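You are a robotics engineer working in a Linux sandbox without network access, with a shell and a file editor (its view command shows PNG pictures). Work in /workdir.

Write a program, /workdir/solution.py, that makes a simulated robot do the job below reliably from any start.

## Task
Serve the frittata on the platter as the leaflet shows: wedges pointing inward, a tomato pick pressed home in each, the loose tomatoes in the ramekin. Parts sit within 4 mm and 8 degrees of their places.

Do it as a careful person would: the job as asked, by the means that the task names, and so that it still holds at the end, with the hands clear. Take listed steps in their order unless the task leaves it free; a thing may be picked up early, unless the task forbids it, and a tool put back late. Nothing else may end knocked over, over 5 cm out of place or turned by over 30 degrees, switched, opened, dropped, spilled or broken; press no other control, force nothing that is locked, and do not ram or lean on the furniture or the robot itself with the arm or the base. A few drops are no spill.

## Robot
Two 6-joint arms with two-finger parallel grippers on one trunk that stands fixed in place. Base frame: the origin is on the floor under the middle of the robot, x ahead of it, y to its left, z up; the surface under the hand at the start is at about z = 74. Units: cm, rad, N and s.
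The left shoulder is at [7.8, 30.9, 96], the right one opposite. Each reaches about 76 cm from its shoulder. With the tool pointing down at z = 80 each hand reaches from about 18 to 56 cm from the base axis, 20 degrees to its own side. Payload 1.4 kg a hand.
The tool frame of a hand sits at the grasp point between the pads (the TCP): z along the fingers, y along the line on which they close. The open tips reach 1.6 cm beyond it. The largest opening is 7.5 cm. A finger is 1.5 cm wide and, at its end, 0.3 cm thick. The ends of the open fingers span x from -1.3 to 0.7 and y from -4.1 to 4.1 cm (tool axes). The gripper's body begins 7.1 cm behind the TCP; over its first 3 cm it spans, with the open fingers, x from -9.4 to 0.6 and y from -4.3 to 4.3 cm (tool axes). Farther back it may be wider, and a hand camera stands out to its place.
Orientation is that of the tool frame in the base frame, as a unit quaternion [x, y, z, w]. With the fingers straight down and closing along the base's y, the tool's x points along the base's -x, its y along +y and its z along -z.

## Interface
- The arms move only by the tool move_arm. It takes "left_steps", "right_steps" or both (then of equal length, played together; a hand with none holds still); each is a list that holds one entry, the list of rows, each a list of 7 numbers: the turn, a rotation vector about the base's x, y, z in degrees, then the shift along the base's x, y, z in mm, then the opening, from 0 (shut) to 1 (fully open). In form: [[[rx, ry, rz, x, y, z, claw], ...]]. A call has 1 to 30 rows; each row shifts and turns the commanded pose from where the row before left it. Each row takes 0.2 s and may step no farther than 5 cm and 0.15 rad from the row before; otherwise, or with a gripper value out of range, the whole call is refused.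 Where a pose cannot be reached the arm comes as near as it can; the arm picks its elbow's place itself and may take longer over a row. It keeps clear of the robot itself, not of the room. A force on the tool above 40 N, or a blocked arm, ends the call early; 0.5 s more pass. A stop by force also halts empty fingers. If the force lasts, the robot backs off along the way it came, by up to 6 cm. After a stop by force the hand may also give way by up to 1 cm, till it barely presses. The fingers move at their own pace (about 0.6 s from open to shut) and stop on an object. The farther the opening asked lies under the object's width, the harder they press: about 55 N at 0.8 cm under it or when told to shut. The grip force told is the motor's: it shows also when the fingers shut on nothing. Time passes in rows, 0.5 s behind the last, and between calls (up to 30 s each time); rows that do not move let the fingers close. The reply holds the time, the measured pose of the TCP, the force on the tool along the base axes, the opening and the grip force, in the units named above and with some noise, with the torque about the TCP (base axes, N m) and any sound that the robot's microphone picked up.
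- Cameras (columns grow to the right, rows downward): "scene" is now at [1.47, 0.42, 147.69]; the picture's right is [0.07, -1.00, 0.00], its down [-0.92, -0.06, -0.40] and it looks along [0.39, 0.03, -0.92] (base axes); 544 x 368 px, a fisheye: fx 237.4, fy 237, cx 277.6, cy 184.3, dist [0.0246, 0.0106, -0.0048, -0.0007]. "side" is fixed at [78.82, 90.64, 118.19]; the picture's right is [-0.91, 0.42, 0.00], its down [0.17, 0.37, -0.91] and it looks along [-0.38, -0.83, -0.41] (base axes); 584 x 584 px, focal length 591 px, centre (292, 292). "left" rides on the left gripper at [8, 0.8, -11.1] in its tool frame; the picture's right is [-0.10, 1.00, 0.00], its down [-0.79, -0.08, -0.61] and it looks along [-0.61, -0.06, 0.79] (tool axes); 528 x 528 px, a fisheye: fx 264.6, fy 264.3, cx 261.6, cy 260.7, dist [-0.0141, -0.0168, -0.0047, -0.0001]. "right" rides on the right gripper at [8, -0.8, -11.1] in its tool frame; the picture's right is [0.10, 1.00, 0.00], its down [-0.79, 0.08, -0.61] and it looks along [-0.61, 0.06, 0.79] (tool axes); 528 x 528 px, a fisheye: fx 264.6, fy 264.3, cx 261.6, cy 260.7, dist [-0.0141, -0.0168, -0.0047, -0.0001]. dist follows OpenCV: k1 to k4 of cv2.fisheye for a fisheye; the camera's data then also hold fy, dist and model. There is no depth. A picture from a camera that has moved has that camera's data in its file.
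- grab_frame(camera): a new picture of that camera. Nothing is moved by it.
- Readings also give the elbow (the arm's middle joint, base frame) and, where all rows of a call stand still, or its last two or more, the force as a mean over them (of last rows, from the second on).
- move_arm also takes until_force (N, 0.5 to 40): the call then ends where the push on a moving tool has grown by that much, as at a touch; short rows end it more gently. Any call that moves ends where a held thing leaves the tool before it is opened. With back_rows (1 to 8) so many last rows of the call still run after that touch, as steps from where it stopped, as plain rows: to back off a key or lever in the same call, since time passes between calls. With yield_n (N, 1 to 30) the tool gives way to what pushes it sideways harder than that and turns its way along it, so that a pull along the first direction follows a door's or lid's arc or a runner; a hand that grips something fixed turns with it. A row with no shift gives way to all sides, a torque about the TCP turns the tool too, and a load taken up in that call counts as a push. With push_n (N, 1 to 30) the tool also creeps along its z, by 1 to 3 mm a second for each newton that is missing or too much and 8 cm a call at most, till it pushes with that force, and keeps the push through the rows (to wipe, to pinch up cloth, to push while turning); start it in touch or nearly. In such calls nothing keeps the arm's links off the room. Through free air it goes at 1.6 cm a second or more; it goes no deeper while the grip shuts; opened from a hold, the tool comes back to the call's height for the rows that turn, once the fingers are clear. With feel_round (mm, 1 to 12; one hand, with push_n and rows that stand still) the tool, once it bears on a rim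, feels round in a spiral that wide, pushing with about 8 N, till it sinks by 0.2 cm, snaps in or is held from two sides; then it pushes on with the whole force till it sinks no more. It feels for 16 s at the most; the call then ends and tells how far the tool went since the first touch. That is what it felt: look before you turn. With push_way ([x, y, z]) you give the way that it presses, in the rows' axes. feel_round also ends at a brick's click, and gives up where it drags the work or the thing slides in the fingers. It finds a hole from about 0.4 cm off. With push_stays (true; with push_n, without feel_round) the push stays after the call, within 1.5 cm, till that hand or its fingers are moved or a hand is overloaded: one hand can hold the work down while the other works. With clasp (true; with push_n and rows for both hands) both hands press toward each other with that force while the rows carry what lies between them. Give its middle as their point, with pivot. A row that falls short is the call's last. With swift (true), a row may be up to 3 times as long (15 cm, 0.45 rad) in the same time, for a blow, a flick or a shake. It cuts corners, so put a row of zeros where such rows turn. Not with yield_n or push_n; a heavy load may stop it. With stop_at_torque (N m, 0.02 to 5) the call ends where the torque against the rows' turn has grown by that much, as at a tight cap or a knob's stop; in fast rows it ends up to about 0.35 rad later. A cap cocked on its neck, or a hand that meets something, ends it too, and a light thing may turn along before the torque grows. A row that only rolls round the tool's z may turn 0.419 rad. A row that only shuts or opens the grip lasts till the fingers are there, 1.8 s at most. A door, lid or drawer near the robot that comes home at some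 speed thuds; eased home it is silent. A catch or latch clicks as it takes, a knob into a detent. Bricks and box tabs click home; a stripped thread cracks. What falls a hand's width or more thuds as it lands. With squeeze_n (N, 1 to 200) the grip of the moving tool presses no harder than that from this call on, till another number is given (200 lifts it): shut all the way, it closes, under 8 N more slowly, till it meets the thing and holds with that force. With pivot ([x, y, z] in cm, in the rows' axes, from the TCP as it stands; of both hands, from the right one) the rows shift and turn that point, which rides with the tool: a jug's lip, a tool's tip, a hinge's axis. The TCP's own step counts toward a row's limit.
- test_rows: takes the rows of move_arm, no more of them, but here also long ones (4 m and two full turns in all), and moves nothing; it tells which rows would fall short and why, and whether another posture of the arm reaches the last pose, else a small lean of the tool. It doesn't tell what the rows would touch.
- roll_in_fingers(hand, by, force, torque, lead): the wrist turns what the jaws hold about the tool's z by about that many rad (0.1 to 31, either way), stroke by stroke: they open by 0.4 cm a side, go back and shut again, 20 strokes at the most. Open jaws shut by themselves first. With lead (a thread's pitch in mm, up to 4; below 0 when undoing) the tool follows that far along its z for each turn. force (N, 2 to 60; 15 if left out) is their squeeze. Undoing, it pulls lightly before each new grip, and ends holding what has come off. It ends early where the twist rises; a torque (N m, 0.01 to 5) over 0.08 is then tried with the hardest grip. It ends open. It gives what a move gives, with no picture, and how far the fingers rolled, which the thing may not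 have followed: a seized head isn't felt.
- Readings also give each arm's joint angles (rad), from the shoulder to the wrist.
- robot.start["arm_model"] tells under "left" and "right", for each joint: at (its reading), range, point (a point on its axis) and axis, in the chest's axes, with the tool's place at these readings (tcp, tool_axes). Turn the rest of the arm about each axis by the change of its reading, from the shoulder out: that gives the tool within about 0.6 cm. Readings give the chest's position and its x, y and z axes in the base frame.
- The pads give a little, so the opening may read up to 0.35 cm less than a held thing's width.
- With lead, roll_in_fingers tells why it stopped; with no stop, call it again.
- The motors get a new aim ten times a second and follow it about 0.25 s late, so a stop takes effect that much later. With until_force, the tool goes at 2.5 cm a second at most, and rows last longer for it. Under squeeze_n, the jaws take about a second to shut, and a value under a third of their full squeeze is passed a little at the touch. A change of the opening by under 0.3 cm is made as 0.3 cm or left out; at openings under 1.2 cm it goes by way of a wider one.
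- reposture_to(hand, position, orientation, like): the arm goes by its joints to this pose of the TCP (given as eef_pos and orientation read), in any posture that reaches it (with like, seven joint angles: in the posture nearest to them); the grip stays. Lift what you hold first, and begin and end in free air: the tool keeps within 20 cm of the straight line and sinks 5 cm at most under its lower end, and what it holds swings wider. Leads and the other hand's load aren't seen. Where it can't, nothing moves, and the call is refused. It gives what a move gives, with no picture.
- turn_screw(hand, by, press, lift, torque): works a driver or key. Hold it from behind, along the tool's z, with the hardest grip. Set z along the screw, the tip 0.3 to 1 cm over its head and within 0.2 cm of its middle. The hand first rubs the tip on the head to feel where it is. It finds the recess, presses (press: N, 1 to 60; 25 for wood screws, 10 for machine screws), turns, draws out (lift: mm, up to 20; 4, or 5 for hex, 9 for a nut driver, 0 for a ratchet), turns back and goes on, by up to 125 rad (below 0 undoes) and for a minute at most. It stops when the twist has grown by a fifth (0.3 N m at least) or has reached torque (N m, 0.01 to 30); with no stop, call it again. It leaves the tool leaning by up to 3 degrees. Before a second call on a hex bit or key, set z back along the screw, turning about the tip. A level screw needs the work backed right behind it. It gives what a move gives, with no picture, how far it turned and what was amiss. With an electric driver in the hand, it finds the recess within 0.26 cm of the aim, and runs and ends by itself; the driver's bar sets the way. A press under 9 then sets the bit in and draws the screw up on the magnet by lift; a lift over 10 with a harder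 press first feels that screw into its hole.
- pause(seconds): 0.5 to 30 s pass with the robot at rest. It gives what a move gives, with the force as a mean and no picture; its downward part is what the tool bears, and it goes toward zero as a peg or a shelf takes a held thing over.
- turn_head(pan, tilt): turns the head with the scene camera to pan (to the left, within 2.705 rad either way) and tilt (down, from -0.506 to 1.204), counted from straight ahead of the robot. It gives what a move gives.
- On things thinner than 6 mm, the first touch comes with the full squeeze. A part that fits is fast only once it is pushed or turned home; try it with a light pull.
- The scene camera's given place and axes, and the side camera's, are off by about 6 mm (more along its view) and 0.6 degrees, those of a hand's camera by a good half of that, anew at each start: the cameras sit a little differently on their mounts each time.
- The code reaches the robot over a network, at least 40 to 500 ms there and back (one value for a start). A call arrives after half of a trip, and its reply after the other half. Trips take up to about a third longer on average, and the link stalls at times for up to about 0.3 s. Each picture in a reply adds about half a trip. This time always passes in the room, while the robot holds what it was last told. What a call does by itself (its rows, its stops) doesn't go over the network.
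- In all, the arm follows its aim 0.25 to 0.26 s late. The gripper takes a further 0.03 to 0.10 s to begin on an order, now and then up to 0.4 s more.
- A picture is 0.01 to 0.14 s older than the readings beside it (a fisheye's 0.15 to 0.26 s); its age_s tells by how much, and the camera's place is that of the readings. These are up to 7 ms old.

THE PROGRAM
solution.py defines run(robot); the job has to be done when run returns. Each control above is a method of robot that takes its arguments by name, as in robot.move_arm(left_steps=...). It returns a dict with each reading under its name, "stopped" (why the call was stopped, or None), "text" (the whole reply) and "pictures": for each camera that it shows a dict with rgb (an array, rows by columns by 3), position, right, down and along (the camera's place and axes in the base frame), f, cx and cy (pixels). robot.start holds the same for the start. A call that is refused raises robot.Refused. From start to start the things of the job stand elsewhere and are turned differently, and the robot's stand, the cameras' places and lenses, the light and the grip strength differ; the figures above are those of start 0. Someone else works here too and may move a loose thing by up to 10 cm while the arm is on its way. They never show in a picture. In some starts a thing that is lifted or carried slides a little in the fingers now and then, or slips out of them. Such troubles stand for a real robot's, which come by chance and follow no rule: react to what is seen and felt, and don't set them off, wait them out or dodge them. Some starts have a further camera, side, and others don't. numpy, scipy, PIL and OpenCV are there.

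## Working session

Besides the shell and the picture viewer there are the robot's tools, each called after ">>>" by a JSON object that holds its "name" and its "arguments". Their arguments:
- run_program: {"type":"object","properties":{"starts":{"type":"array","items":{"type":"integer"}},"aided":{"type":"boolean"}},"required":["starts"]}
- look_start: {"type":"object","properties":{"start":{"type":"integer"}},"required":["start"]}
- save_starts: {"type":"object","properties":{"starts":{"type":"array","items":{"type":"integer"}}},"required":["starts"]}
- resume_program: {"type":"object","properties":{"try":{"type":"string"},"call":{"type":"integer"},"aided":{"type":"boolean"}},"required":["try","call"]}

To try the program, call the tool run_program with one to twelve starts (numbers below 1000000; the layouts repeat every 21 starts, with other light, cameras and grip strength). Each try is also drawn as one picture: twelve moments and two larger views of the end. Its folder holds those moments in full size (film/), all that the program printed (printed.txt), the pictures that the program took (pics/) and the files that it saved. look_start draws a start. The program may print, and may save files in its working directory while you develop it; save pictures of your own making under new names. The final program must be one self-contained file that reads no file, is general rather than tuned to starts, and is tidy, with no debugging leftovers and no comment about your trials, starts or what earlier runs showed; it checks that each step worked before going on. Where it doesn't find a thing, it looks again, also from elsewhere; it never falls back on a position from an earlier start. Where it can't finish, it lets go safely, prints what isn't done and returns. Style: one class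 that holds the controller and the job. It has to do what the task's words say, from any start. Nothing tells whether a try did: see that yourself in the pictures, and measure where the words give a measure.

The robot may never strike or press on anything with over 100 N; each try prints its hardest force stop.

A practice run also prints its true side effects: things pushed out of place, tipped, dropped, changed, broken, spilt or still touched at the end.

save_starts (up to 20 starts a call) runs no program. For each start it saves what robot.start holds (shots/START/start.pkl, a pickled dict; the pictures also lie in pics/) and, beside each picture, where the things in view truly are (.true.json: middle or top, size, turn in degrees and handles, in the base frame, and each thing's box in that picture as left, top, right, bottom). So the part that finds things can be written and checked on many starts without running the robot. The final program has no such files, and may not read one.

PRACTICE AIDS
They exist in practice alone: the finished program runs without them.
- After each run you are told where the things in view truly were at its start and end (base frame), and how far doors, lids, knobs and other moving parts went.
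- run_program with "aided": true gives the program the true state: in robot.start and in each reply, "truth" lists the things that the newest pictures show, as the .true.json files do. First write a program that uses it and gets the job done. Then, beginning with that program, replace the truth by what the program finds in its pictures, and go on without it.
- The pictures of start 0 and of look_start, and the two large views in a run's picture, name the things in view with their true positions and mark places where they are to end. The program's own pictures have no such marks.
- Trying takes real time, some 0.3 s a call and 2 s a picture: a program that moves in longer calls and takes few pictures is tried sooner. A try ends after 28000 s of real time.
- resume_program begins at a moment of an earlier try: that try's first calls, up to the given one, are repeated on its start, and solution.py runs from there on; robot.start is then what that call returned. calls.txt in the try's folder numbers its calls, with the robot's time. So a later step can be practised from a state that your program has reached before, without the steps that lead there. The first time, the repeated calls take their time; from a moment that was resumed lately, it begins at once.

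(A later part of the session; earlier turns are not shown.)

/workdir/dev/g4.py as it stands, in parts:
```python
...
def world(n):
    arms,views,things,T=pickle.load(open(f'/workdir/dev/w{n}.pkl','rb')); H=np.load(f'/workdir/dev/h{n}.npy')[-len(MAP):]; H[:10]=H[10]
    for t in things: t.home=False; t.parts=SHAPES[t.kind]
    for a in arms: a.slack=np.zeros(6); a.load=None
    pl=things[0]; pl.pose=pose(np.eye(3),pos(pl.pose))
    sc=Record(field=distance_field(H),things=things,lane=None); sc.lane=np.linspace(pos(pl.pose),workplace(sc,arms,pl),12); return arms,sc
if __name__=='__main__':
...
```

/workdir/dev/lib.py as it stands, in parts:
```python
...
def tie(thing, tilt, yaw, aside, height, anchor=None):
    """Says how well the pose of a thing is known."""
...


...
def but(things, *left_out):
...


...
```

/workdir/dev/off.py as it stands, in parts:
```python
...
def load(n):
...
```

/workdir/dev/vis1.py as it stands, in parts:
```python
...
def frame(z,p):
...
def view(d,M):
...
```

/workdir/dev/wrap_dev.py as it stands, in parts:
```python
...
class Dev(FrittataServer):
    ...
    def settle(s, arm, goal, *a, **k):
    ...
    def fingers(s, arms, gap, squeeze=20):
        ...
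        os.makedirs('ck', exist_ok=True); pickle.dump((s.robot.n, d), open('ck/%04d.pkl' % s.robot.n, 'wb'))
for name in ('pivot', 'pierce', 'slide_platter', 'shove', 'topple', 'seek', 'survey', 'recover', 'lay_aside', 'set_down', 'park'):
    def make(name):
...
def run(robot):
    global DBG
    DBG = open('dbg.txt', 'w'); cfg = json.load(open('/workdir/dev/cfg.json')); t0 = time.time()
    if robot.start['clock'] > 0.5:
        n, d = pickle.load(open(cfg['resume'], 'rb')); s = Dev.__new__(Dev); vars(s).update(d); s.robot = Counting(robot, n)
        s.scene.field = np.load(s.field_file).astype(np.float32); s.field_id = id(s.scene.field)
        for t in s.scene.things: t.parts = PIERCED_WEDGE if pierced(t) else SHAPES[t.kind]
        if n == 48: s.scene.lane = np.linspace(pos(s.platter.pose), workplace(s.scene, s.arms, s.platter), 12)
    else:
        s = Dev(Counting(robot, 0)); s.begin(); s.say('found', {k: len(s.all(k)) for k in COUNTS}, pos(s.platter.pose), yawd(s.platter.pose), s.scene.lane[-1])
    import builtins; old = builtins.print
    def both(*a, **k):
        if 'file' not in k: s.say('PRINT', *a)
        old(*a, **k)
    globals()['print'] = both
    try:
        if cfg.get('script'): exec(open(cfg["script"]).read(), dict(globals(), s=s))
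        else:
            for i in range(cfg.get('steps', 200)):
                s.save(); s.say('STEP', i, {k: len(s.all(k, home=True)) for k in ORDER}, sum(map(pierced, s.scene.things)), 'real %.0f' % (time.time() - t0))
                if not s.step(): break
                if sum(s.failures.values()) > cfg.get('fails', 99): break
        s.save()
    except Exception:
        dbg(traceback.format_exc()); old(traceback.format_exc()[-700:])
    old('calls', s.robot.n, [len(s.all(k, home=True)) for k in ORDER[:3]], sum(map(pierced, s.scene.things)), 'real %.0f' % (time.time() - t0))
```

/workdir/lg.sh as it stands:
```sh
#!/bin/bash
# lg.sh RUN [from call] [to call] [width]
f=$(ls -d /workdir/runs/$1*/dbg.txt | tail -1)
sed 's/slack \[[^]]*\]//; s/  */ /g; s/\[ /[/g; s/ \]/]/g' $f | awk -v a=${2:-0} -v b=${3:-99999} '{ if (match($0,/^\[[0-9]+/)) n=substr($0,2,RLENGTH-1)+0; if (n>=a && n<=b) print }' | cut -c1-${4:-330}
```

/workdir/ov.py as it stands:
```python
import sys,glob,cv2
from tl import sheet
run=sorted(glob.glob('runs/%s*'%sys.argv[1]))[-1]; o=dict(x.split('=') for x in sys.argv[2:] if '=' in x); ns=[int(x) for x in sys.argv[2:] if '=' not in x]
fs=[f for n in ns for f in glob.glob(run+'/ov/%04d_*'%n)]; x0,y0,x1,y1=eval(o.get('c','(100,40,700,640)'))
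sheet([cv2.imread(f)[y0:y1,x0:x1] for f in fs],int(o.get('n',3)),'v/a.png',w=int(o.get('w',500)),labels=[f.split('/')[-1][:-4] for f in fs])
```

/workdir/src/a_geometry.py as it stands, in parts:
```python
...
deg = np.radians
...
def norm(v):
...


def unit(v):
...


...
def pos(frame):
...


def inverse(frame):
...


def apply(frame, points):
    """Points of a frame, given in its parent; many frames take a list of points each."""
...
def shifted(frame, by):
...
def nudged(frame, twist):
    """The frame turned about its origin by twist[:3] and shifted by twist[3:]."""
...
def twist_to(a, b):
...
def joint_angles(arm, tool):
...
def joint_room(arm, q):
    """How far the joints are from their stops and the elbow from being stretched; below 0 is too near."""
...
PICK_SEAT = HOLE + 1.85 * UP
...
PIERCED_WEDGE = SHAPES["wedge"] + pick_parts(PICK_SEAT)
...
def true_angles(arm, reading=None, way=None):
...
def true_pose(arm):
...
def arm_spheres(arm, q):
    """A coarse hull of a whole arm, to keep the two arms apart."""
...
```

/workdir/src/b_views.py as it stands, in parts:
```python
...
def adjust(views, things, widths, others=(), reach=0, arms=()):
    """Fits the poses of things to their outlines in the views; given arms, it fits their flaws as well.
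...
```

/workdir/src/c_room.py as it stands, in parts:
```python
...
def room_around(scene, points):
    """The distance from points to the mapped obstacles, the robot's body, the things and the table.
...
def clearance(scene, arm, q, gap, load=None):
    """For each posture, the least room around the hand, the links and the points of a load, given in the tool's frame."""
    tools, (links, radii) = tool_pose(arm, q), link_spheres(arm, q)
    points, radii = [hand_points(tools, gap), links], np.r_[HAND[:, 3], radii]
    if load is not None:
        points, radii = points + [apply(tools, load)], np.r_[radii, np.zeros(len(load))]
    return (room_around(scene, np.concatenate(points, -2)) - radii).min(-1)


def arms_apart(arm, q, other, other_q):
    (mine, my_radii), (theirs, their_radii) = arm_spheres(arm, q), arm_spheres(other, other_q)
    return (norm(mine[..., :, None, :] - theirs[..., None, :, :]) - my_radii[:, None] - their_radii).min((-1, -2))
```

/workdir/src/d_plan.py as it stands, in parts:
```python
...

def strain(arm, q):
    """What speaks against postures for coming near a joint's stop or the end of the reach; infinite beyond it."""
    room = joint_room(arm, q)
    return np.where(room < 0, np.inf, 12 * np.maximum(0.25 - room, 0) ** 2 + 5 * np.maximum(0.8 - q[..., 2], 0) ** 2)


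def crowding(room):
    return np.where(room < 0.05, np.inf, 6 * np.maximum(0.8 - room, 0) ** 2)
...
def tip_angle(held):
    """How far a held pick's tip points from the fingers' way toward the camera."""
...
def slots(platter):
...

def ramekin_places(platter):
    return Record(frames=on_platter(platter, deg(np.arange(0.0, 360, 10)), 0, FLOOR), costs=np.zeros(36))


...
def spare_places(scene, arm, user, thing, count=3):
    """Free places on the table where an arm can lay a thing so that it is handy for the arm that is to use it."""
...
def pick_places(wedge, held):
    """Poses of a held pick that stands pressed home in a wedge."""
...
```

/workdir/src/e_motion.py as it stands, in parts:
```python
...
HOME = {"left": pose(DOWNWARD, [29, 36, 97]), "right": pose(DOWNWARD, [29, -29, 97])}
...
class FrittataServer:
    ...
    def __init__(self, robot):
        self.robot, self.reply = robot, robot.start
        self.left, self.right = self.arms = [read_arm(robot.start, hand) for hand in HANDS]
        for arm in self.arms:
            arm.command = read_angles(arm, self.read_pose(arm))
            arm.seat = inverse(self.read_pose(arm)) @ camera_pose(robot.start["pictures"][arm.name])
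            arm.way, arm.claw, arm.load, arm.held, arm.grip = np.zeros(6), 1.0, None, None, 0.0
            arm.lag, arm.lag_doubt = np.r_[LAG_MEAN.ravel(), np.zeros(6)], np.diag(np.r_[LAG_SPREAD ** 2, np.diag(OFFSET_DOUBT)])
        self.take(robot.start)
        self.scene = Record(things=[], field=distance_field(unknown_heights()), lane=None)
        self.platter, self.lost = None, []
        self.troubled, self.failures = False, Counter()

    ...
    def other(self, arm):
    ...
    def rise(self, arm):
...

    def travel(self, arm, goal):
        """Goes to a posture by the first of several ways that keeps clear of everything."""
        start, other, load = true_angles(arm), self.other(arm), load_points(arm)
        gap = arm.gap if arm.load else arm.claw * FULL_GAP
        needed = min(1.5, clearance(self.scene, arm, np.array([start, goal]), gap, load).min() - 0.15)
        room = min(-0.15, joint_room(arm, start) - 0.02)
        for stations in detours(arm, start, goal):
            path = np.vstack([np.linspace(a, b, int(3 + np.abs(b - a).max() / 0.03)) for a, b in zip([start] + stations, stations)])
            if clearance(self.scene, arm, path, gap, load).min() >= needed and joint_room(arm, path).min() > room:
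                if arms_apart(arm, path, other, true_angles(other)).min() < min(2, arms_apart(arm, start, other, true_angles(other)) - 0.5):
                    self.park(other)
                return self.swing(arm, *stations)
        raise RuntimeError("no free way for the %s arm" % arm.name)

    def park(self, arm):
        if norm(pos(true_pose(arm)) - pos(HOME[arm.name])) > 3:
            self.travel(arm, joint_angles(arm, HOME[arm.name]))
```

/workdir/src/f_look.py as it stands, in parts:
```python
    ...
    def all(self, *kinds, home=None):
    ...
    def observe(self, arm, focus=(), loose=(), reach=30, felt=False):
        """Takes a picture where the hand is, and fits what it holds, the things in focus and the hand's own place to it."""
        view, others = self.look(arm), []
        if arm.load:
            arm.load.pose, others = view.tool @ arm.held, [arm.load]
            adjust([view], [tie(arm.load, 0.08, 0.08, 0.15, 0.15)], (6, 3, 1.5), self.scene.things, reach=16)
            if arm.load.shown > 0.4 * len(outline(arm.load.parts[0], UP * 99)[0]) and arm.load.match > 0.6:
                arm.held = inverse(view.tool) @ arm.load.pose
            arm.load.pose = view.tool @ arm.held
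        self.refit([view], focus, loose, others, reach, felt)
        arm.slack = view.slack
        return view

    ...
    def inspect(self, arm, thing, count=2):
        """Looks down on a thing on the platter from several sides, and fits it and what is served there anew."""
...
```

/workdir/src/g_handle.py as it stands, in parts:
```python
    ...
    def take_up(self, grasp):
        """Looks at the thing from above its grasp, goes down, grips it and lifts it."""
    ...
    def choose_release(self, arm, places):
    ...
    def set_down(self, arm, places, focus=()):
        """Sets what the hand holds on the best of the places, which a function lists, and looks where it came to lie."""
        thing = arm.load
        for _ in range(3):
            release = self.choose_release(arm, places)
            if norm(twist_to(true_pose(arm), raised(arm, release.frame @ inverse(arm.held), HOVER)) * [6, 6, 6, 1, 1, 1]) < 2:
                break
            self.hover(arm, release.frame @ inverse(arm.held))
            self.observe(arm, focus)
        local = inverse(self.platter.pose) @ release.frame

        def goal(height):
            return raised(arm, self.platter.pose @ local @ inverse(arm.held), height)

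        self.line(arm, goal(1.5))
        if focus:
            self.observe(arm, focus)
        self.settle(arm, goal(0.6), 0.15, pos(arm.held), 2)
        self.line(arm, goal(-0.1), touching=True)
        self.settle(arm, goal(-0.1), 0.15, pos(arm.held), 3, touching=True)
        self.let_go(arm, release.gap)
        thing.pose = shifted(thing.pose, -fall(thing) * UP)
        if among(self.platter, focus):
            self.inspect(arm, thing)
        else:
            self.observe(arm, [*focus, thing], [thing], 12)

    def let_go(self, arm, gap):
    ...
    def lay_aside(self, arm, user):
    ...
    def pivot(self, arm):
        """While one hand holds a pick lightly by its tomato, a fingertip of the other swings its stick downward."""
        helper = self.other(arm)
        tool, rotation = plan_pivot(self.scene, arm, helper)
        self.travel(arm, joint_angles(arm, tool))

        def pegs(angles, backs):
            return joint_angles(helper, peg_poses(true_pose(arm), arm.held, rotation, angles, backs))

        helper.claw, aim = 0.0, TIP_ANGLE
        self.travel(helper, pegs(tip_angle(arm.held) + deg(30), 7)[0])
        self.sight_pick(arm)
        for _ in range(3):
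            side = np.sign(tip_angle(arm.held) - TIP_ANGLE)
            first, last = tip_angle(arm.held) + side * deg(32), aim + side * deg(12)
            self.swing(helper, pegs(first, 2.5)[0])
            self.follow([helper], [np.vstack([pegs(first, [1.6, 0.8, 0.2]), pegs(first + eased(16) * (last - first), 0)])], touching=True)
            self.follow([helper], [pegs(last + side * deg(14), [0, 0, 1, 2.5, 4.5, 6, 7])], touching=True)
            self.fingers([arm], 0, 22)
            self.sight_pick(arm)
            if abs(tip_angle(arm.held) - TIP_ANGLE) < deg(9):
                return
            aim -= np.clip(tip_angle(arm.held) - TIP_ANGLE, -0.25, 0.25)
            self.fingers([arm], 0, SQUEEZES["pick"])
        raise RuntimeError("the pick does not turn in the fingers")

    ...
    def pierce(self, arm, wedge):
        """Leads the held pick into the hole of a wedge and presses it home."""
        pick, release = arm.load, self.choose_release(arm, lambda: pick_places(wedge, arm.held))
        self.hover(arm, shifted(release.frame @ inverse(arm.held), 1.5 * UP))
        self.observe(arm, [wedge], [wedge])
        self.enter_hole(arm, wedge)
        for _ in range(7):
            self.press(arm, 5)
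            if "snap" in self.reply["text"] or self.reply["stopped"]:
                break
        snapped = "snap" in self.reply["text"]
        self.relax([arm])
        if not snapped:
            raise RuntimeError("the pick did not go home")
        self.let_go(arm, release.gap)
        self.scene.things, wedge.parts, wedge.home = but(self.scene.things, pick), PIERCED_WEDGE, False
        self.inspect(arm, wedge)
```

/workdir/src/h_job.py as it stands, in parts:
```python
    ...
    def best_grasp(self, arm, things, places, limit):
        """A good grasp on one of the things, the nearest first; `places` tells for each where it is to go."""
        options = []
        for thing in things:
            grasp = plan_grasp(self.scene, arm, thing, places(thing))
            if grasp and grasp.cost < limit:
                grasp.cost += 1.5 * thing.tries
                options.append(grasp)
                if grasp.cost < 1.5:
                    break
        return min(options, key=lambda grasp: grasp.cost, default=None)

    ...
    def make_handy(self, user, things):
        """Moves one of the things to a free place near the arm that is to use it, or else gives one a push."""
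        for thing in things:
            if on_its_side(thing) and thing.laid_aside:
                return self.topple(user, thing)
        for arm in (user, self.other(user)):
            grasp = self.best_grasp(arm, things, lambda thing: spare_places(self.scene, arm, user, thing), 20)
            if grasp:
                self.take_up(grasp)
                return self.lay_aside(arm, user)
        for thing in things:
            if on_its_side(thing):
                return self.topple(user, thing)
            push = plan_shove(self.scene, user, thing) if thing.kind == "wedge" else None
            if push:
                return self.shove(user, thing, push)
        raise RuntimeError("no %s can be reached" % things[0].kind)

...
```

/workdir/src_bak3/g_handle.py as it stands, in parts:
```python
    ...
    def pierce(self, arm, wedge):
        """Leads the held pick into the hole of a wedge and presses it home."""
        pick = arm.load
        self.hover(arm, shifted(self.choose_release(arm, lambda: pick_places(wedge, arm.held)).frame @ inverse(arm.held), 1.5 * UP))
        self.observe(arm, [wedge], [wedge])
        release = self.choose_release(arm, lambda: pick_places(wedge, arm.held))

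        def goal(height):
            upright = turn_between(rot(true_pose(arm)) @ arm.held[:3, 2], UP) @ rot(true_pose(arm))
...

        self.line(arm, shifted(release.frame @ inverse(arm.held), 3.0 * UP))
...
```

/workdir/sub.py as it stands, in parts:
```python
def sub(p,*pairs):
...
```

```bash
cd /workdir; ./lg.sh 032_start18 77 400 260 | grep -v "release\|SET_DOWN\|PARK" | awk '!/settle|fingers/ || /^\[(2[2-9]|3)/' | awk '/PIVOT/{p=1} p || /TR|PRINT|TEXT|INSP|TAKE/'
```

```text
[88 219s] TAKE right pick [31.19 -6.04 75.19] gap 4.0 cost 4.6 ybt [49. -8. 15.] at [0. -0. -0.]
 TEXT 106 right hand out of reach, approached as far as the arm can: row 1 (row 1: the arm would meet the other arm; short by 2.0 cm and 0.035 rad)
[106 258s] PRINT trying again: a pose was out of reach
 TEXT 122 stopped in row 8 (left hand): the held thing left the tool; the commanded pose is now the measured one
[126 305s] PRINT trying again: the hand is not on the rim
[143 341s] TAKE right ramekin [68.87 -23.06 73.94] gap 2.6 cost 0.0 ybt [-45. 15. 30.] at [-2.7 -2.68 2.2]
[168 400s] INSPECT ramekin d [-0.07 -0.38 0. 0.14 0.11 -0.09] m0.90/168 local [0.18 -0.02 0.85] 31 platter [42.53 1.19 73.99] -1.4 elev [86, 59]
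[168 400s] TAKE left wedge [35.12 18.95 75.29] gap 5.0 cost 1.0 ybt [11. -0. 30.] at [0.71 0. 0.3]
[191 456s] INSPECT wedge d [-0.08 -0.2 0.16 -0.27 0.16 -0.03] m0.81/200 local [-0.19 0.08 -0.01] 0 platter [42.34 1.27 74.] -1.3 elev [75, 54]
[192 456s] TR [42.4, 0.8, 74.8] -91.0 [(5, -0.2, 0.1, 0)]
[192 456s] TAKE left wedge [42.96 29.2 76.5] gap 5.9 cost 0.5 ybt [-42. 0. 38.] at [0.84 -0. 0.3]
[213 503s] INSPECT wedge d [0.05 -0.38 0.59 -0.07 -0. -0.04] m0.94/194 local [0.07 -0.2 0.03] 0 platter [42.37 1.31 74.] -1.2 elev [77, 55]
[214 503s] TR [42.4, 0.8, 74.8] -91.0 [(4, 0.0, -0.2, 0), (5, -0.2, 0.1, 0)]
[214 503s] TAKE right pick [55.01 -38.09 75.18] gap 4.0 cost 0.1 ybt [-99. 0. 7.] at [0. -0. 0.]
[223 526s] PIVOT
[232 558s] SIGHT [-0.02 0.14 1.21] b107->113 y0.01 at [29.27 -28.9 95.88] tilt 113 true [29.3, -29.3, 95.9] 1.0/111 hs [0. 0. 0. 0. 0. 0.]
[237 573s] fingers 0.0 [(2.16, 17.8)]
[239 573s] SIGHT [-0. 0.14 1.21] b113->52 y-0.01 at [29.32 -28.88 95.9] tilt 51 true [29.3, -29.3, 95.8] -180.0/50 hs [1.99 1.93 1.87 0.95 0.31 0.33]
[241 577s] fingers 0.0 [(2.18, 7.3)]
[246 589s] fingers 0.0 [(2.12, 19.8)]
[248 589s] SIGHT [0.02 0.13 1.17] b52->48 y-0.07 at [29.33 -28.87 95.94] tilt 47 true [29.4, -29.3, 95.8] -180.0/44 hs [2.02 1.78 1.75 0.84 0.5 0.35]
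[248 589s] PIERCE
[252 604s] obs r | wedge [50.06 -3.32 76.1] -31.1 d[-0.17 -0.62 0.23 0.07 -0.08 0.03] m0.91/78 true [50.0, -3.7, 76.1] -31.0/0 | HELD [-0.04 0.16 1.26] at [51.22 -4.1 85.13] d[0.8 -1.08 -0.77 -0.07 0.03 0.09] m0.90/50 b47 true [50.9, -4.5, 85.1] 166.0/4
[253 608s] line lack [-0.08 -0.03 -0.1] [0.4, 3.2, 0.5]
[254 608s] obs r | wedge [50.02 -3.32 76.11] -31.1 d[-0.01 -0.02 -0.09 -0.04 0.01 0.01] m0.96/70 true [50.0, -3.7, 76.1] -31.0/0 | HELD [-0.09 0.16 1.34] at [51.31 -3.96 82.18] d[0.83 -0.62 -0.88 -0.05 0. 0.08] m0.88/50 b46 true [51.0, -4.3, 82.2] 166.0/2
[257 616s] settle r 3 [-0.03 -0.06 -0.09]
[258 619s] line lack [-0.11 -0.07 -0.15] [-1.4, -0.2, -0.7]
[259 621s] line lack [-0.11 -0.07 -0.14] [-1.9, -1.7, 0.3]
[260 623s] press [-0.3, -0.6, 3.2] [50.88 -4.18 78.96]
[261 625s] press [1.7, 0.9, 6.8] [50.72 -4.12 78.71]
 TEXT 262 heard: snap
[262 627s] press [2.3, 1.2, 11.3] [50.53 -4.2 78.37]
[264 629s] fingers 3.9 [(3.92, 0.0)]
[270 644s] INSPECT wedge d [0.07 0.09 -3.28 -0.51 -0.34 -0.02] m0.85/306 local [-0.56 -0.5 -0.02] -3 platter [42.49 1.22 74.] -1.5 elev [86, 60]
[271 644s] TR [42.4, 0.8, 74.8] -91.0 [(4, 0.0, -0.2, 0), (5, -0.6, -0.5, -3)]
[271 644s] STEP 10
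[271 644s] TAKE right pick [64.7 -35.31 75.19] gap 4.0 cost 1.1 ybt [-124. 8. -15.] at [-0. -0. 0.]
[273 653s] obs r | pick [64.52 -35.21 75.19] 52.8 d[4.63 5.57 4.61 -0.18 0.1 -0.] m0.94/62 true [64.7, -35.3, 75.2] -121.0/105
[275 658s] settle r 2 [-0.1 -0.01 0.16]
[279 669s] settle r 4 [-0.06 0.08 -0.16]
[281 672s] fingers 0.0 [(2.36, 1.5)]
[282 672s] obs r | pick [64.4 -35.16 75.18] 74.5 d[2.98 5.03 1.68 -0.12 0.05 -0.] m0.94/51 true [64.7, -35.3, 75.2] -119.0/105
[283 675s] line lack [0.03 0.03 -0.01] [-4.5, 1.9, 0.2]
[283 675s] PIVOT
[290 698s] SIGHT [-0.21 0.12 1.39] b91->91 y-0.01 at [29.97 -28.59 95.66] tilt 89 true [29.9, -29.0, 95.6] 106.0/87 hs [0. 0. 0. 0. 0. 0.]
[295 714s] fingers 0.0 [(2.16, 17.8)]
[297 714s] SIGHT [-0.16 0.1 1.38] b91->41 y-0.08 at [29.92 -28.66 95.66] tilt 39 true [29.9, -29.0, 95.6] 169.0/36 hs [1.72 1.56 1.54 0.7 0.51 0.36]
[297 714s] PIERCE
[301 729s] obs r | wedge [41.99 -7.88 76.12] -91.2 d[-0.23 0.83 0.02 -0.09 0. -0.03] m0.91/100 true [42.0, -8.3, 76.1] -91.0/0 | HELD [-0.25 0.13 1.5] at [42.24 -9.42 85.16] d[1.65 -1.72 -2.37 -0.09 0.03 0.12] m1.00/47 b39 true [41.9, -9.8, 85.2] 154.0/5
[302 732s] line lack [-0.18 -0.16 -0.14] [0.2, 1.9, -0.4]
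[303 732s] obs r | wedge [41.94 -7.86 76.13] -91.2 d[-0.02 -0.01 -0.08 -0.05 0.02 0.] m0.91/100 true [42.0, -8.3, 76.1] -91.0/0 | HELD [-0.31 0.14 1.61] at [42.16 -9.08 82.23] d[-0.07 -1.4 -0.62 -0.06 0.01 0.1] m0.98/47 b38 true [41.8, -9.4, 82.3] 154.0/2
[304 735s] settle r 1 [-0.05 -0.01 -0.12]
[305 738s] line lack [-0.24 -0.02 -0.11] [1.0, -0.8, 0.4]
[306 741s] line lack [-0.22 -0.07 -0.15] [2.8, 1.6, 0.1]
[307 742s] press [0.3, -1.1, 2.0] [41.72 -9.31 78.95]
[308 744s] press [1.6, 1.9, 7.9] [41.58 -9.27 78.82]
[309 746s] press [1.2, 1.7, 11.0] [41.38 -9.35 78.65]
 TEXT 310 heard: snap
[310 748s] press [0.4, 1.8, 15.5] [41.27 -9.38 78.41]
[312 750s] fingers 4.0 [(3.96, 0.1)]
[317 764s] INSPECT wedge d [0.06 -0.05 -1.73 -0.43 -0.21 -0.02] m0.79/306 local [0.23 -0.85 0.01] -2 platter [42.56 1.21 74.] -1.2 elev [86, 59]
```

```bash
cd /workdir; ./lg.sh 032_start18 88 143 230 | grep -v "release\|SET_DOWN"; python ov.py 032_start18 254 303 270 n=2 w=600
```

```text
[88 219s] obs r | pick [31.19 -6.04 75.19] -64.7 d[-3.73 4.2 0.34 0.2 -0.09 -0.03] m0.95/59 true [31.1, -6.6, 75.2] -8.0/99
[88 219s] STEP 2
[88 219s] TAKE right pick [31.19 -6.04 75.19] gap 4.0 cost 4.6 ybt [49. -8. 15.] at [0. -0. -0.]
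[90 223s] obs r | pick [31.16 -6.06 75.19] -68.9 d[1.07 2.11 -0.61 -0.03 -0.02 -0.] m0.95/59 true [31.1, -6.6, 75.2] -8.0/99
[91 226s] settle r 1 [-0.08 -0.04 -0.11]
[92 228s] settle r 1 [-0.01 0.02 -0.05]
[94 231s] fingers 0.0 [(2.32, 2.6)]
[95 231s] obs r | pick [31.13 -6.01 75.19] -66.9 d[0.26 -0.58 0.49 -0.03 0.04 0.] m0.90/50 true [31.1, -6.6, 75.2] -9.0/99
[96 234s] line lack [0.02 0.07 0.1] [-0.3, 1.6, -0.4]
[96 234s] LAY_ASIDE
[98 241s] obs r | HELD [0.21 0.14 1.06] at [27.23 23.88 79.44] d[0.17 -1.03 0.15 -0.03 0.01 0.02] m0.86/50 b114 true [26.9, 23.1, 79.3] 22.0/94
[99 244s] line lack [0.02 0.2 0.29] [-2.4, -6.4, -1.3]
[100 247s] settle r 1 [-0.01 0.08 -0.02]
[101 250s] line lack [0.02 0.17 -0.04] [1.1, 1.8, 0.1]
[102 252s] settle r 1 [0. -0. -0.08]
[103 253s] fingers 4.1 [(4.12, 0.1)]
[105 256s] obs r | pick [27.15 24.2 75.2] -19.3 d[-1.35 7.24 -0.68 0.15 0.19 -0.03] m0.95/59 true [26.8, 23.4, 75.2] 22.0/95
[105 256s] STEP 3
[105 256s] SLIDE_PLATTER
[105 256s] PARK
 TEXT 106 right hand out of reach, approached as far as the arm can: row 1 (row 1: the arm would meet the other arm; short by 2.0 cm and 0.035 rad)
[106 258s] PRINT trying again: a pose was out of reach
[106 258s] STEP 4
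[106 258s] RECOVER
[107 260s] SLIDE_PLATTER
[107 260s] PARK
[111 274s] obs l | platter [56.62 1.3 74.] -0.3 d[-0.04 -0.1 0.08 -0.05 -0.01 -0.] m1.00/93 true [56.5, 1.0, 74.8] -90.0/0
[112 277s] settle l 1 [0.01 0.04 -0.1]
[116 288s] settle l 4 [-0.15 0.23 -0.29]
[118 290s] fingers 0.0 [(0.44, 30.2)]
 TEXT 122 stopped in row 8 (left hand): the held thing left the tool; the commanded pose is now the measured one
[124 302s] fingers 2.0 [(2.0, 0.0)]
[126 305s] obs l | platter [53.67 1.4 74.] 0.1 d[0.03 0.02 0.38 -0.61 0.11 0.] m1.00/91 true [53.5, 1.0, 74.8] -90.0/0
[126 305s] PRINT trying again: the hand is not on the rim
[126 305s] STEP 5
[126 305s] RECOVER
[126 305s] SLIDE_PLATTER
[128 309s] obs l | platter [53.59 1.07 74.] -0.1 d[-0.07 -0.01 -0.16 -0.08 -0.33 -0.] m1.00/91 true [53.5, 1.0, 74.8] -90.0/0
[129 312s] settle l 1 [0.04 0.01 0.19]
[130 314s] settle l 1 [0.05 0. -0.06]
[132 317s] fingers 0.0 [(0.52, 31.0)]
[141 338s] fingers 2.0 [(1.96, 0.0)]
[143 341s] obs l | platter [42.45 0.87 73.99] -1.2 d[-0.05 0.04 -1.14 0.63 -0.11 -0.] m0.97/100 true [42.4, 0.8, 74.8] -91.0/0
[143 341s] STEP 6
[143 341s] TAKE right ramekin [68.87 -23.06 73.94] gap 2.6 cost 0.0 ybt [-45. 15. 30.] at [-2.7 -2.68 2.2]
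```

View /workdir/v/a.png

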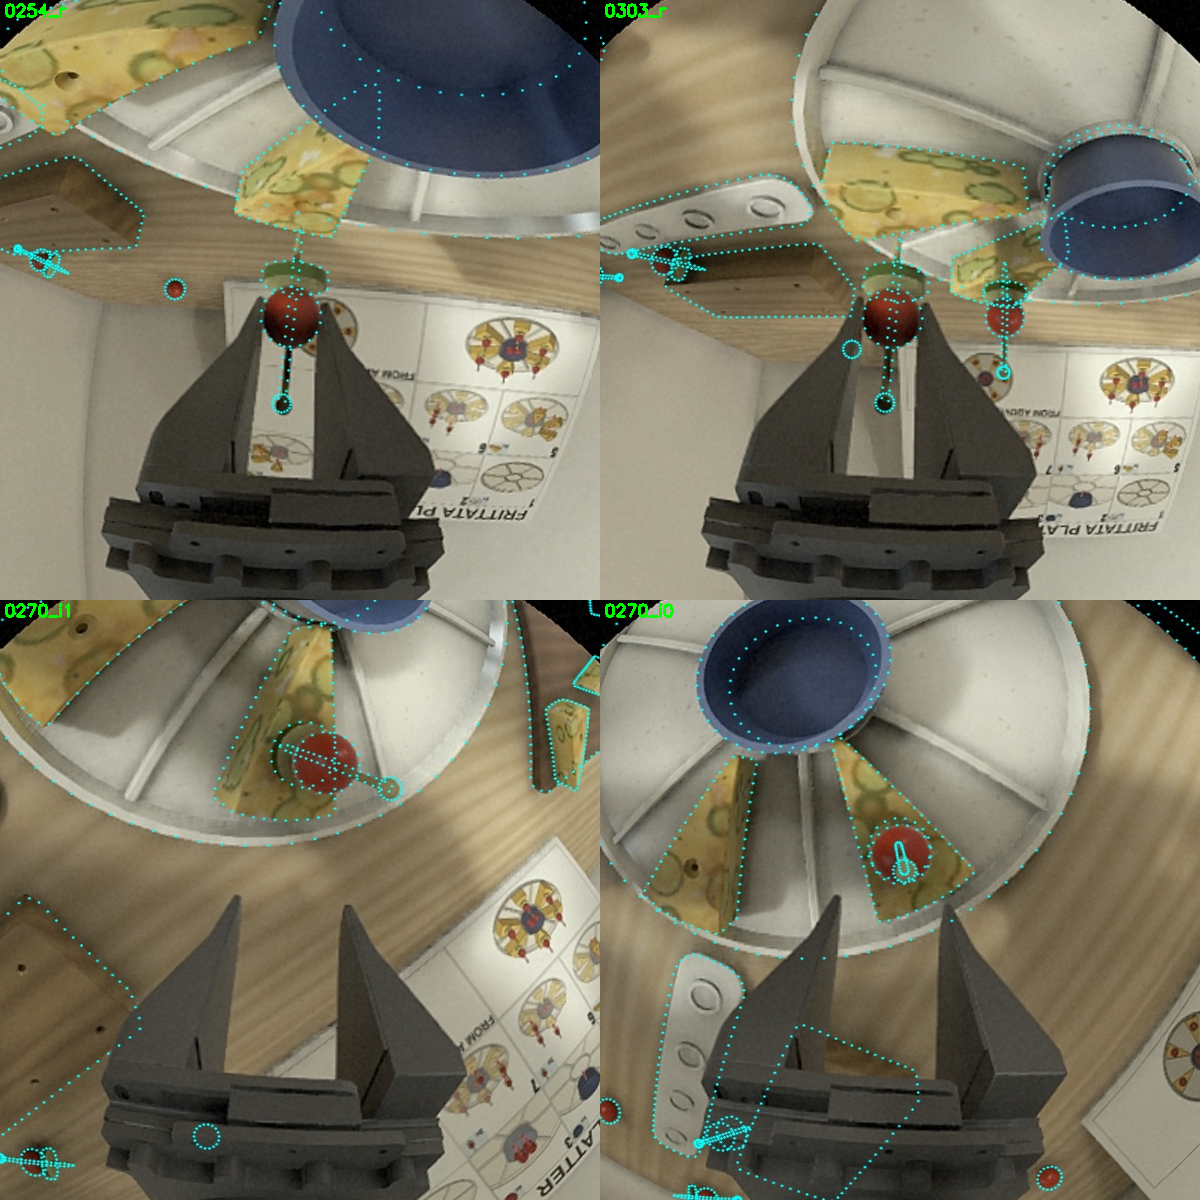

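```bash
cd /workdir; python - <<'E'
from sub import sub
sub('src/c_room.py',
'''    """For each posture, the least room around the hand, the links and the points of a load, given in the tool's frame."""''',
'''    """For each posture, the least room around the hand, the links and the points of a load, given in the tool's frame.

    The other arm counts as parked.
    """''',
'''    return (room_around(scene, np.concatenate(points, -2)) - radii).min(-1)''',
'''    return np.minimum((room_around(scene, np.concatenate(points, -2)) - radii).min(-1), apart(arm_spheres(arm, q), arm.rival) - 3)''',
'''def arms_apart(arm, q, other, other_q):
    (mine, my_radii), (theirs, their_radii) = arm_spheres(arm, q), arm_spheres(other, other_q)
''','''def apart(spheres, other_spheres):
    (mine, my_radii), (theirs, their_radii) = spheres, other_spheres
''')
sub('src/e_motion.py',
'''            arm.way, arm.claw,''','''            arm.rival = arm_spheres(self.other(arm), joint_angles(self.other(arm), HOME[self.other(arm).name]))
            arm.way, arm.claw,''',
'''    def travel(self, arm, goal):
        """Goes to a posture by the first of several ways that keeps clear of everything."""''',
'''    def travel(self, arm, goal, meeting=False):
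        """Goes to a posture by the first of several ways that keeps clear of everything; the other arm makes way."""''',
'''                if arms_apart(arm, path, other, true_angles(other)).min() < min(2, arms_apart(arm, start, other, true_angles(other)) - 0.5):
                    self.park(other)''',
'''                between = apart(arm_spheres(arm, path), arm_spheres(other, true_angles(other)))
                if not meeting and (between.min() < min(4, between[0] - 0.5) or between[-1] < 7):
                    self.park(other)''',
'''            self.travel(arm, joint_angles(arm, HOME[arm.name]))''','''            self.travel(arm, joint_angles(arm, HOME[arm.name]), meeting=True)''')
sub('src/d_plan.py',
'''def strain(arm, q):
    """What speaks against postures for coming near a joint's stop or the end of the reach; infinite beyond it."""
    room = joint_room(arm, q)
''','''def strain(arm, q):
    """What speaks against postures for coming near a joint's stop or the end of the reach; infinite beyond it.

    A plan that is made with an empty hand keeps some room for how the grasp turns out.
    """
    room = joint_room(arm, q) + 0.05 * bool(arm.load)
''',
'''def ramekin_places(platter):''','''def nearest_slot(platter, wedge):
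    return min(slots(platter), key=lambda slot: norm(pos(slot) - pos(wedge.pose)))


def ramekin_places(platter):''')
sub('src/f_look.py',
'''            adjust([view], [tie(arm.load, 0.08, 0.08, 0.15, 0.15)], (6, 3, 1.5), self.scene.things, reach=16)
''','''            tie(arm.load, 0.08, 0.08, 0.15, 0.15)
            if arm.load.kind in ("tomato", "pick"):
                # The size of so small a thing tells too little of its distance.
                sight = unit(pos(arm.load.pose) - pos(view.eye))
                arm.load.hold[3:, 3:] += np.outer(sight, sight) / 0.04 ** 2
            adjust([view], [arm.load], (6, 3, 1.5), self.scene.things, reach=16)
''')
sub('src/g_handle.py',
'''        self.travel(helper, pegs(tip_angle(arm.held) + deg(30), 7)[0])''','''        self.travel(helper, pegs(tip_angle(arm.held) + deg(30), 7)[0], meeting=True)''',
'''        self.travel(arm, joint_angles(arm, tool))

''','''        self.park(helper)
        self.travel(arm, joint_angles(arm, tool))

''',
'''                return
            aim -=''','''                return self.park(helper)
            aim -=''',
'''        self.let_go(arm, release.gap)
        self.scene.things, wedge.parts, wedge.home = but(self.scene.things, pick), PIERCED_WEDGE, False
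        self.inspect(arm, wedge)
''','''        wedge.pose = shifted(wedge.pose, (apply(true_pose(arm), pos(arm.held)) - apply(wedge.pose, PICK_SEAT)) * [1, 1, 0])
        arm.load, wedge.parts, wedge.home = None, PIERCED_WEDGE, False
        self.true_up(arm, wedge)
        self.fingers([arm], release.gap)
        self.rise(arm)
        self.inspect(arm, wedge)

    def true_up(self, arm, wedge):
        """Drags a wedge to the middle of its slot by its pick, which the hand holds."""
        for _ in range(3):
            self.observe(arm, [wedge], [wedge], 12, felt=True)
            slot, held = nearest_slot(self.platter, wedge), inverse(true_pose(arm)) @ wedge.pose
            lack = twist_to(wedge.pose, slot) * [0, 0, 1, 1, 1, 0]
            if norm(lack * [0, 0, 2, 1, 1, 0]) < 0.16:
                return
            self.settle(arm, nudged(wedge.pose, lack) @ inverse(held), 0.08, pos(held), 2, touching=True)
            wedge.pose = nudged(wedge.pose, twist_to(wedge.pose, true_pose(arm) @ held) * [0, 0, 1, 1, 1, 0])
''',
'''        pick, release = arm.load, self.choose_release(arm, lambda: pick_places(wedge, arm.held))''','''        release = self.choose_release(arm, lambda: pick_places(wedge, arm.held))''')
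sub('src/h_job.py',
'''        for arm in (user, self.other(user)):
            grasp = self.best_grasp(arm, things, lambda thing: spare_places(self.scene, arm, user, thing), 20)
            if grasp:
                self.take_up(grasp)
                return self.lay_aside(arm, user)
''','''        options = []
        for arm in (user, self.other(user)):
            if all(grasp.cost > 3 for grasp in options):
                options += filter(None, [self.best_grasp(arm, things, lambda thing: spare_places(self.scene, arm, user, thing), 20)])
        if options:
            grasp = min(options, key=lambda grasp: grasp.cost)
            self.take_up(grasp)
            return self.lay_aside(grasp.arm, user)
''')
sub('dev/wrap_dev.py',
'''        if n == 48:''','''        for a in s.arms: a.rival = arm_spheres(s.other(a), joint_angles(s.other(a), HOME[s.other(a).name]))
        if n == 48:''',
"'pivot', 'pierce',","'pivot', 'pierce', 'true_up',")
sub('dev/g4.py',"a.load=None\n","a.load=None\n    for a,b in zip(arms,arms[::-1]): a.rival=arm_spheres(b,joint_angles(b,HOME[b.name]))\n")
E
grep -n "arms_apart" src/*.py; echo '{"steps":200,"fails":6}' > dev/cfg.json; ./mk.sh dev
```

```text
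2166 solution.py
```

>>> {"name": "run_program", "arguments": {"starts": [18,5], "aided": true}}

```text
start 18: the program ran to its end; ended at 2064 s after 873 calls; force stops 0; side effects: none; picture: runs/033_start18/film.png
truly, at the start (base frame, cm): serving platter middle [56.5, 1.0, 74.8], turned -90.0 degrees; salad ramekin middle [68.8, -23.0, 75.7], turned -91.0 degrees; salad tomato middle [36.9, -35.8, 75.2], turned -111.0 degrees; salad tomato middle [29.2, -19.8, 75.2], turned 104.0 degrees; salad tomato middle [76.4, -23.9, 75.2], turned 176.0 degrees; salad tomato middle [34.7, -14.5, 75.2], turned 100.0 degrees; frittata wedge middle [44.9, 40.5, 76.5], turned -99.0 degrees; frittata wedge middle [34.8, 18.4, 75.3], turned 12.0 degrees; frittata wedge middle [42.5, 28.7, 76.5], turned -41.0 degrees; frittata wedge middle [60.4, 45.8, 75.3], turned -153.0 degrees; frittata wedge middle [54.9, 30.9, 76.5], turned 91.0 degrees; frittata wedge middle [60.4, 22.0, 76.5], turned 180.0 degrees; tomato pick middle [55.1, -38.1, 75.2], turned -97.0 degrees; tomato pick middle [64.7, -35.3, 75.2], turned -121.0 degrees; tomato pick middle [48.2, -43.4, 75.2], turned 14.0 degrees; tomato pick middle [35.7, -1.2, 75.2], turned 166.0 degrees
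truly, at the end (base frame, cm): serving platter middle [41.7, 1.0, 74.8], turned -93.0 degrees; salad ramekin middle [41.7, 1.1, 76.5], turned -21.0 degrees; salad tomato middle [43.3, 0.9, 76.4], turned -91.0 degrees; salad tomato middle [41.8, 2.8, 76.4], turned 130.0 degrees; salad tomato middle [39.8, 1.4, 76.4], turned 148.0 degrees; salad tomato middle [41.9, -1.2, 76.4], turned 85.0 degrees; frittata wedge middle [33.8, -3.1, 76.1], turned -153.0 degrees; frittata wedge middle [49.2, -3.7, 76.1], turned -36.0 degrees; frittata wedge middle [41.3, -7.9, 76.1], turned -92.0 degrees; frittata wedge middle [34.1, 5.8, 76.1], turned 148.0 degrees; frittata wedge middle [49.7, 5.1, 76.1], turned 28.0 degrees; frittata wedge middle [42.1, 10.0, 76.1], turned 88.0 degrees; tomato pick middle [50.9, 5.8, 79.1], turned -90.0 degrees; tomato pick middle [42.2, 11.4, 79.1], turned -82.0 degrees; tomato pick middle [50.3, -4.5, 79.1], turned -94.0 degrees; tomato pick middle [32.9, 6.6, 79.1], turned -72.0 degrees
trying again: the hand is not on the rim
trying again: the hand is not on the rim
calls 873 [1, 4, 6] 6 real 1941

start 5: the program ran to its end; ended at 284 s after 103 calls; force stops 0; side effects: fp pick0 is still touched; picture: runs/033_start5/film.png
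truly, at the start (base frame, cm): serving platter middle [56.5, 1.0, 74.8], turned -90.0 degrees; salad ramekin middle [77.3, -28.3, 75.7], turned -153.0 degrees; salad tomato middle [38.4, -24.9, 75.2], turned -147.0 degrees; salad tomato middle [56.9, -44.7, 75.2], turned 55.0 degrees; salad tomato middle [51.2, -44.2, 75.2], turned 123.0 degrees; salad tomato middle [58.3, -35.8, 75.2], turned -34.0 degrees; frittata wedge middle [47.2, 38.0, 76.5], turned 0.0 degrees; frittata wedge middle [36.1, 23.5, 75.3], turned 51.0 degrees; frittata wedge middle [47.2, 22.0, 76.5], turned 0.0 degrees; frittata wedge middle [60.4, 38.0, 76.5], turned 180.0 degrees; frittata wedge middle [64.0, 27.4, 76.5], turned -51.0 degrees; frittata wedge middle [61.8, 45.2, 75.3], turned -179.0 degrees; tomato pick middle [34.9, -16.7, 75.2], turned -117.0 degrees; tomato pick middle [27.6, -28.5, 75.2], turned 80.0 degrees; tomato pick middle [53.0, -14.1, 76.5], turned -85.0 degrees; tomato pick middle [35.7, 2.0, 75.2], turned 141.0 degrees
truly, at the end (base frame, cm): serving platter middle [56.5, 1.0, 74.8], turned -90.0 degrees; salad ramekin middle [77.3, -28.3, 75.7], turned -153.0 degrees; salad tomato middle [38.4, -24.9, 75.2], turned -147.0 degrees; salad tomato middle [56.9, -44.7, 75.2], turned 55.0 degrees; salad tomato middle [51.2, -44.2, 75.2], turned 123.0 degrees; salad tomato middle [58.3, -35.8, 75.2], turned -34.0 degrees; frittata wedge middle [47.2, 38.0, 76.5], turned 0.0 degrees; frittata wedge middle [36.1, 23.5, 75.3], turned 51.0 degrees; frittata wedge middle [47.2, 22.0, 76.5], turned 0.0 degrees; frittata wedge middle [60.4, 38.0, 76.5], turned 180.0 degrees; frittata wedge middle [64.0, 27.4, 76.5], turned -51.0 degrees; frittata wedge middle [61.8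, 45.2, 75.3], turned -179.0 degrees; tomato pick middle [35.1, -16.8, 76.6], turned -96.0 degrees; tomato pick middle [27.6, -28.5, 75.2], turned 80.0 degrees; tomato pick middle [39.3, 19.0, 75.2], turned 174.0 degrees; tomato pick middle [27.2, -18.4, 75.2], turned 43.0 degrees
trying again: stopped in row 24 (left hand): the held thing left the tool; the commanded pose is now the measured one
trying again: a pose was out of reach
trying again: a pose was out of reach
trying again: a pose was out of reach
trying again: a pose was out of reach
trying again: a pose was out of reach
trying again: a pose was out of reach
calls 103 [0, 0, 0] 0 real 248
```

View /workdir/runs/033_start18/film.png

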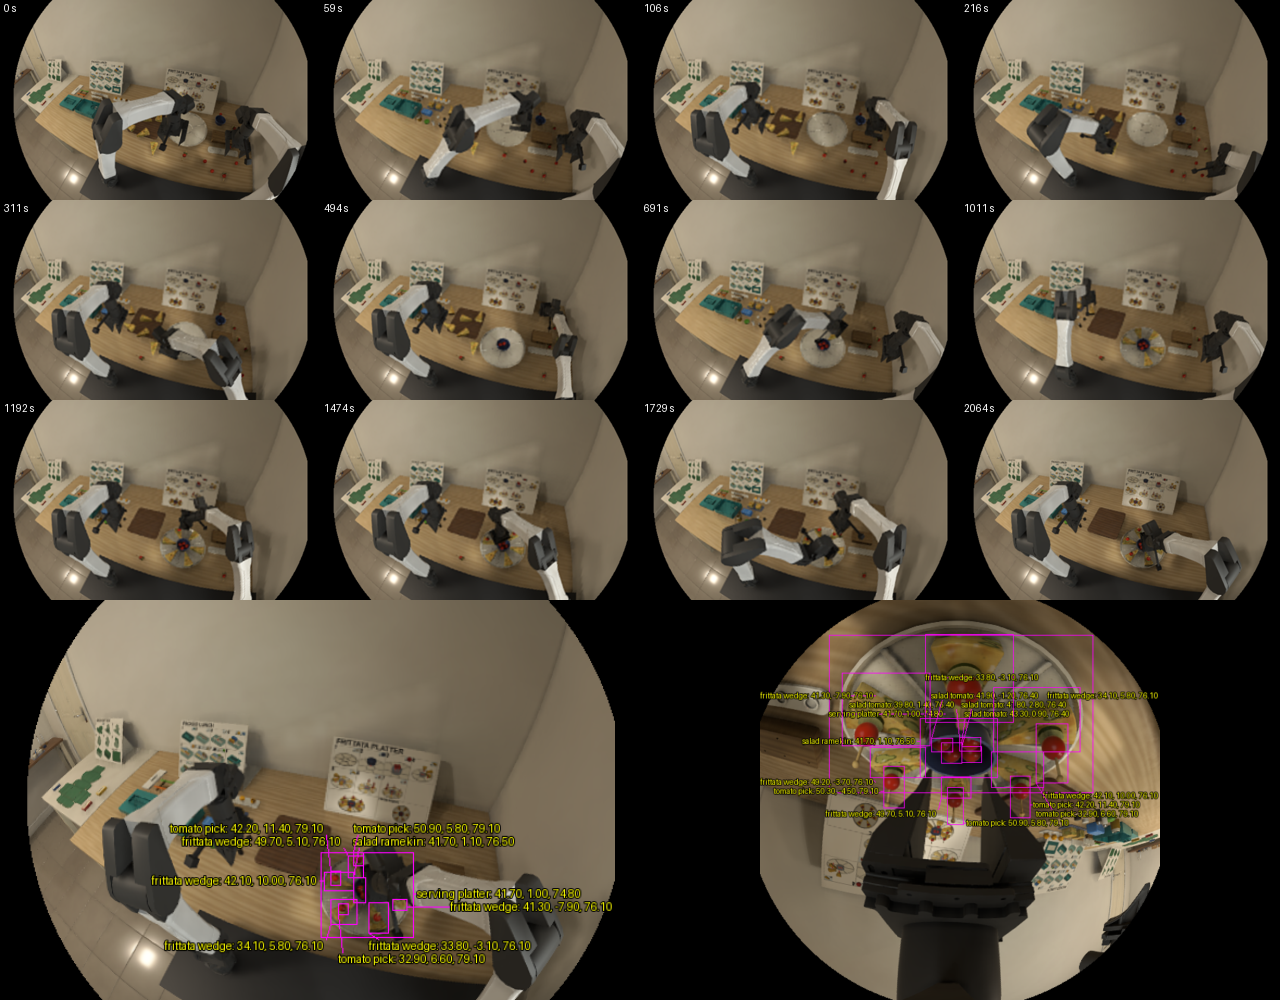

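```bash
cd /workdir; ./lg.sh 033_start5 48 400 230 | grep -v "SET_DOWN\|settle" | head -60
```

```text
[48 120s] found {'platter': 1, 'board': 1, 'holder': 1, 'tray': 1, 'ramekin': 1, 'tomato': 4, 'wedge': 6, 'pick': 6} [56.47 1.21 73.98] -0.1 [41.5 1.21 74.]
[48 120s] STEP 0 {'ramekin': 0, 'tomato': 0, 'wedge': 0, 'pick': 0} 0 real 127
[48 120s] TAKE right pick [35.62 2.33 75.2] gap 4.0 cost 1.9 ybt [141. 0. -30.] at [-0. -0. 0.]
[51 158s] obs r | pick [35.6 2.35 75.19] 28.3 d[2.48 -2.36 0.33 -0.02 0.02 -0.01] m0.89/66 true [35.7, 2.0, 75.2] 141.0/105
[58 175s] fingers 0.0 [(2.23, 6.9)]
[59 175s] obs r | pick [35.66 2.41 75.19] 35.5 d[9.72 -7.37 2.31 0.06 0.06 -0.] m0.80/50 true [35.8, 2.1, 75.2] 142.0/104
[60 178s] line lack [0.06 0.09 0.15] [-1.7, -3.2, -0.4]
[60 178s] LAY_ASIDE
[60 178s] release [27. -18. 75.25] -60.0 gap 4.0 cost 0.9
[62 184s] obs r | HELD [-0.05 0.07 0.93] at [27.2 -18.07 79.89] d[-0.24 -1.07 -0.42 -0. -0.01 0.01] m0.87/53 b74 true [27.3, -18.4, 79.8] 57.0/93
[62 184s] release [27. -18. 75.25] -59.7 gap 4.0 cost 0.0
[63 187s] line lack [0.16 0.16 0.1] [-2.0, -0.8, -0.7]
[66 195s] line lack [-0.26 -0.16 -0.12] [-1.8, -0.7, 0.2]
[69 202s] fingers 4.0 [(4.03, 0.1)]
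[71 204s] obs r | pick [27.04 -18.04 75.19] -67.1 d[3.22 7.61 -0.68 0.07 -0.03 0.02] m0.88/66 true [27.2, -18.4, 75.2] 43.0/98
[71 204s] STEP 1 {'ramekin': 0, 'tomato': 0, 'wedge': 0, 'pick': 0} 0 real 183
[71 204s] TAKE left pick [53.01 -13.84 76.39] gap 4.0 cost 11.1 ybt [-91. 8. 46.] at [-0. -0. -0.]
[71 204s] PARK
[74 221s] obs l | pick [53. -13.48 76.75] 72.0 d[9.05 -0.34 1.48 -0.01 0.36 0.36] m0.78/46 true [53.0, -14.1, 76.5] -85.0/50
[81 237s] fingers 0.0 [(2.26, 3.2)]
[82 237s] obs l | pick [53.44 -14.46 76.45] 70.8 d[-3.14 2.53 -2.6 0.44 -0.98 -0.3] m0.84/19 true [53.5, -14.2, 76.5] -73.0/49
[83 241s] line lack [-0. -0.11 0.17] [-0.7, -0.5, -1.0]
[83 241s] LAY_ASIDE
[83 241s] release [27. 24. 76.61] 71.2 gap 4.1 cost 9.9
 TEXT 84 stopped in row 24 (left hand): the held thing left the tool; the commanded pose is now the measured one
[84 247s] PRINT trying again: stopped in row 24 (left hand): the held thing left the tool; the commanded pose is now the measured one
[84 247s] STEP 2 {'ramekin': 0, 'tomato': 0, 'wedge': 0, 'pick': 0} 0 real 216
[84 247s] RECOVER
[84 247s] SEEK
[90 259s] TAKE left pick [34.78 -16.55 75.17] gap 4.0 cost 3.9 ybt [-130. 8. 15.] at [-0.2 0.14 0.24]
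[90 259s] PARK
[92 268s] obs l | pick [34.74 -16.54 75.19] 3.7 d[8.22 9.35 3.69 -0.04 0. 0.02] m0.93/57 true [34.9, -16.7, 75.2] -117.0/105
[96 277s] fingers 0.0 [(2.27, 3.8)]
[97 277s] obs l | pick [34.73 -16.5 75.19] -0.4 d[-3.54 11.91 3.8 -0.02 0.04 -0.] m0.92/49 true [35.0, -16.5, 75.2] -92.0/96
 TEXT 98 left hand out of reach, approached as far as the arm can: row 1 (row 1: the arm would meet the other arm; short by 0.4 cm and 0.0 rad)
[98 278s] PRINT trying again: a pose was out of reach
[98 278s] STEP 3 {'ramekin': 0, 'tomato': 0, 'wedge': 0, 'pick': 0} 0 real 243
[98 278s] RECOVER
 TEXT 99 left hand out of reach, approached as far as the arm can: row 1 (row 1: the arm would meet the other arm; short by 0.3 cm and 0.0 rad)
[99 279s] PRINT trying again: a pose was out of reach
[99 279s] STEP 4 {'ramekin': 0, 'tomato': 0, 'wedge': 0, 'pick': 0} 0 real 244
[99 279s] RECOVER
 TEXT 100 left hand out of reach, approached as far as the arm can: row 2 (row 2: the arm would meet the other arm; short by 0.8 cm and 0.0 rad)
[100 280s] PRINT trying again: a pose was out of reach
[100 280s] STEP 5 {'ramekin': 0, 'tomato': 0, 'wedge': 0, 'pick': 0} 0 real 244
[100 280s] RECOVER
 TEXT 101 left hand out of reach, approached as far as the arm can: row 3 (row 3: the arm would meet the other arm; short by 0.5 cm and 0.0 rad)
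[101 281s] PRINT trying again: a pose was out of reach
[101 281s] STEP 6 {'ramekin': 0, 'tomato': 0, 'wedge': 0, 'pick': 0} 0 real 245
[101 281s] RECOVER
 TEXT 102 left hand out of reach, approached as far as the arm can: row 4 (row 4: the arm would meet the other arm; short by 1.1 cm and 0.0 rad)
[102 283s] PRINT trying again: a pose was out of reach
[102 283s] STEP 7 {'ramekin': 0, 'tomato': 0, 'wedge': 0, 'pick': 0} 0 real 247
[102 283s] RECOVER
 TEXT 103 left hand out of reach, approached as far as the arm can: row 3 (row 3: the arm would meet the other arm; short by 0.7 cm and 0.0 rad)
[103 284s] PRINT trying again: a pose was out of reach
```

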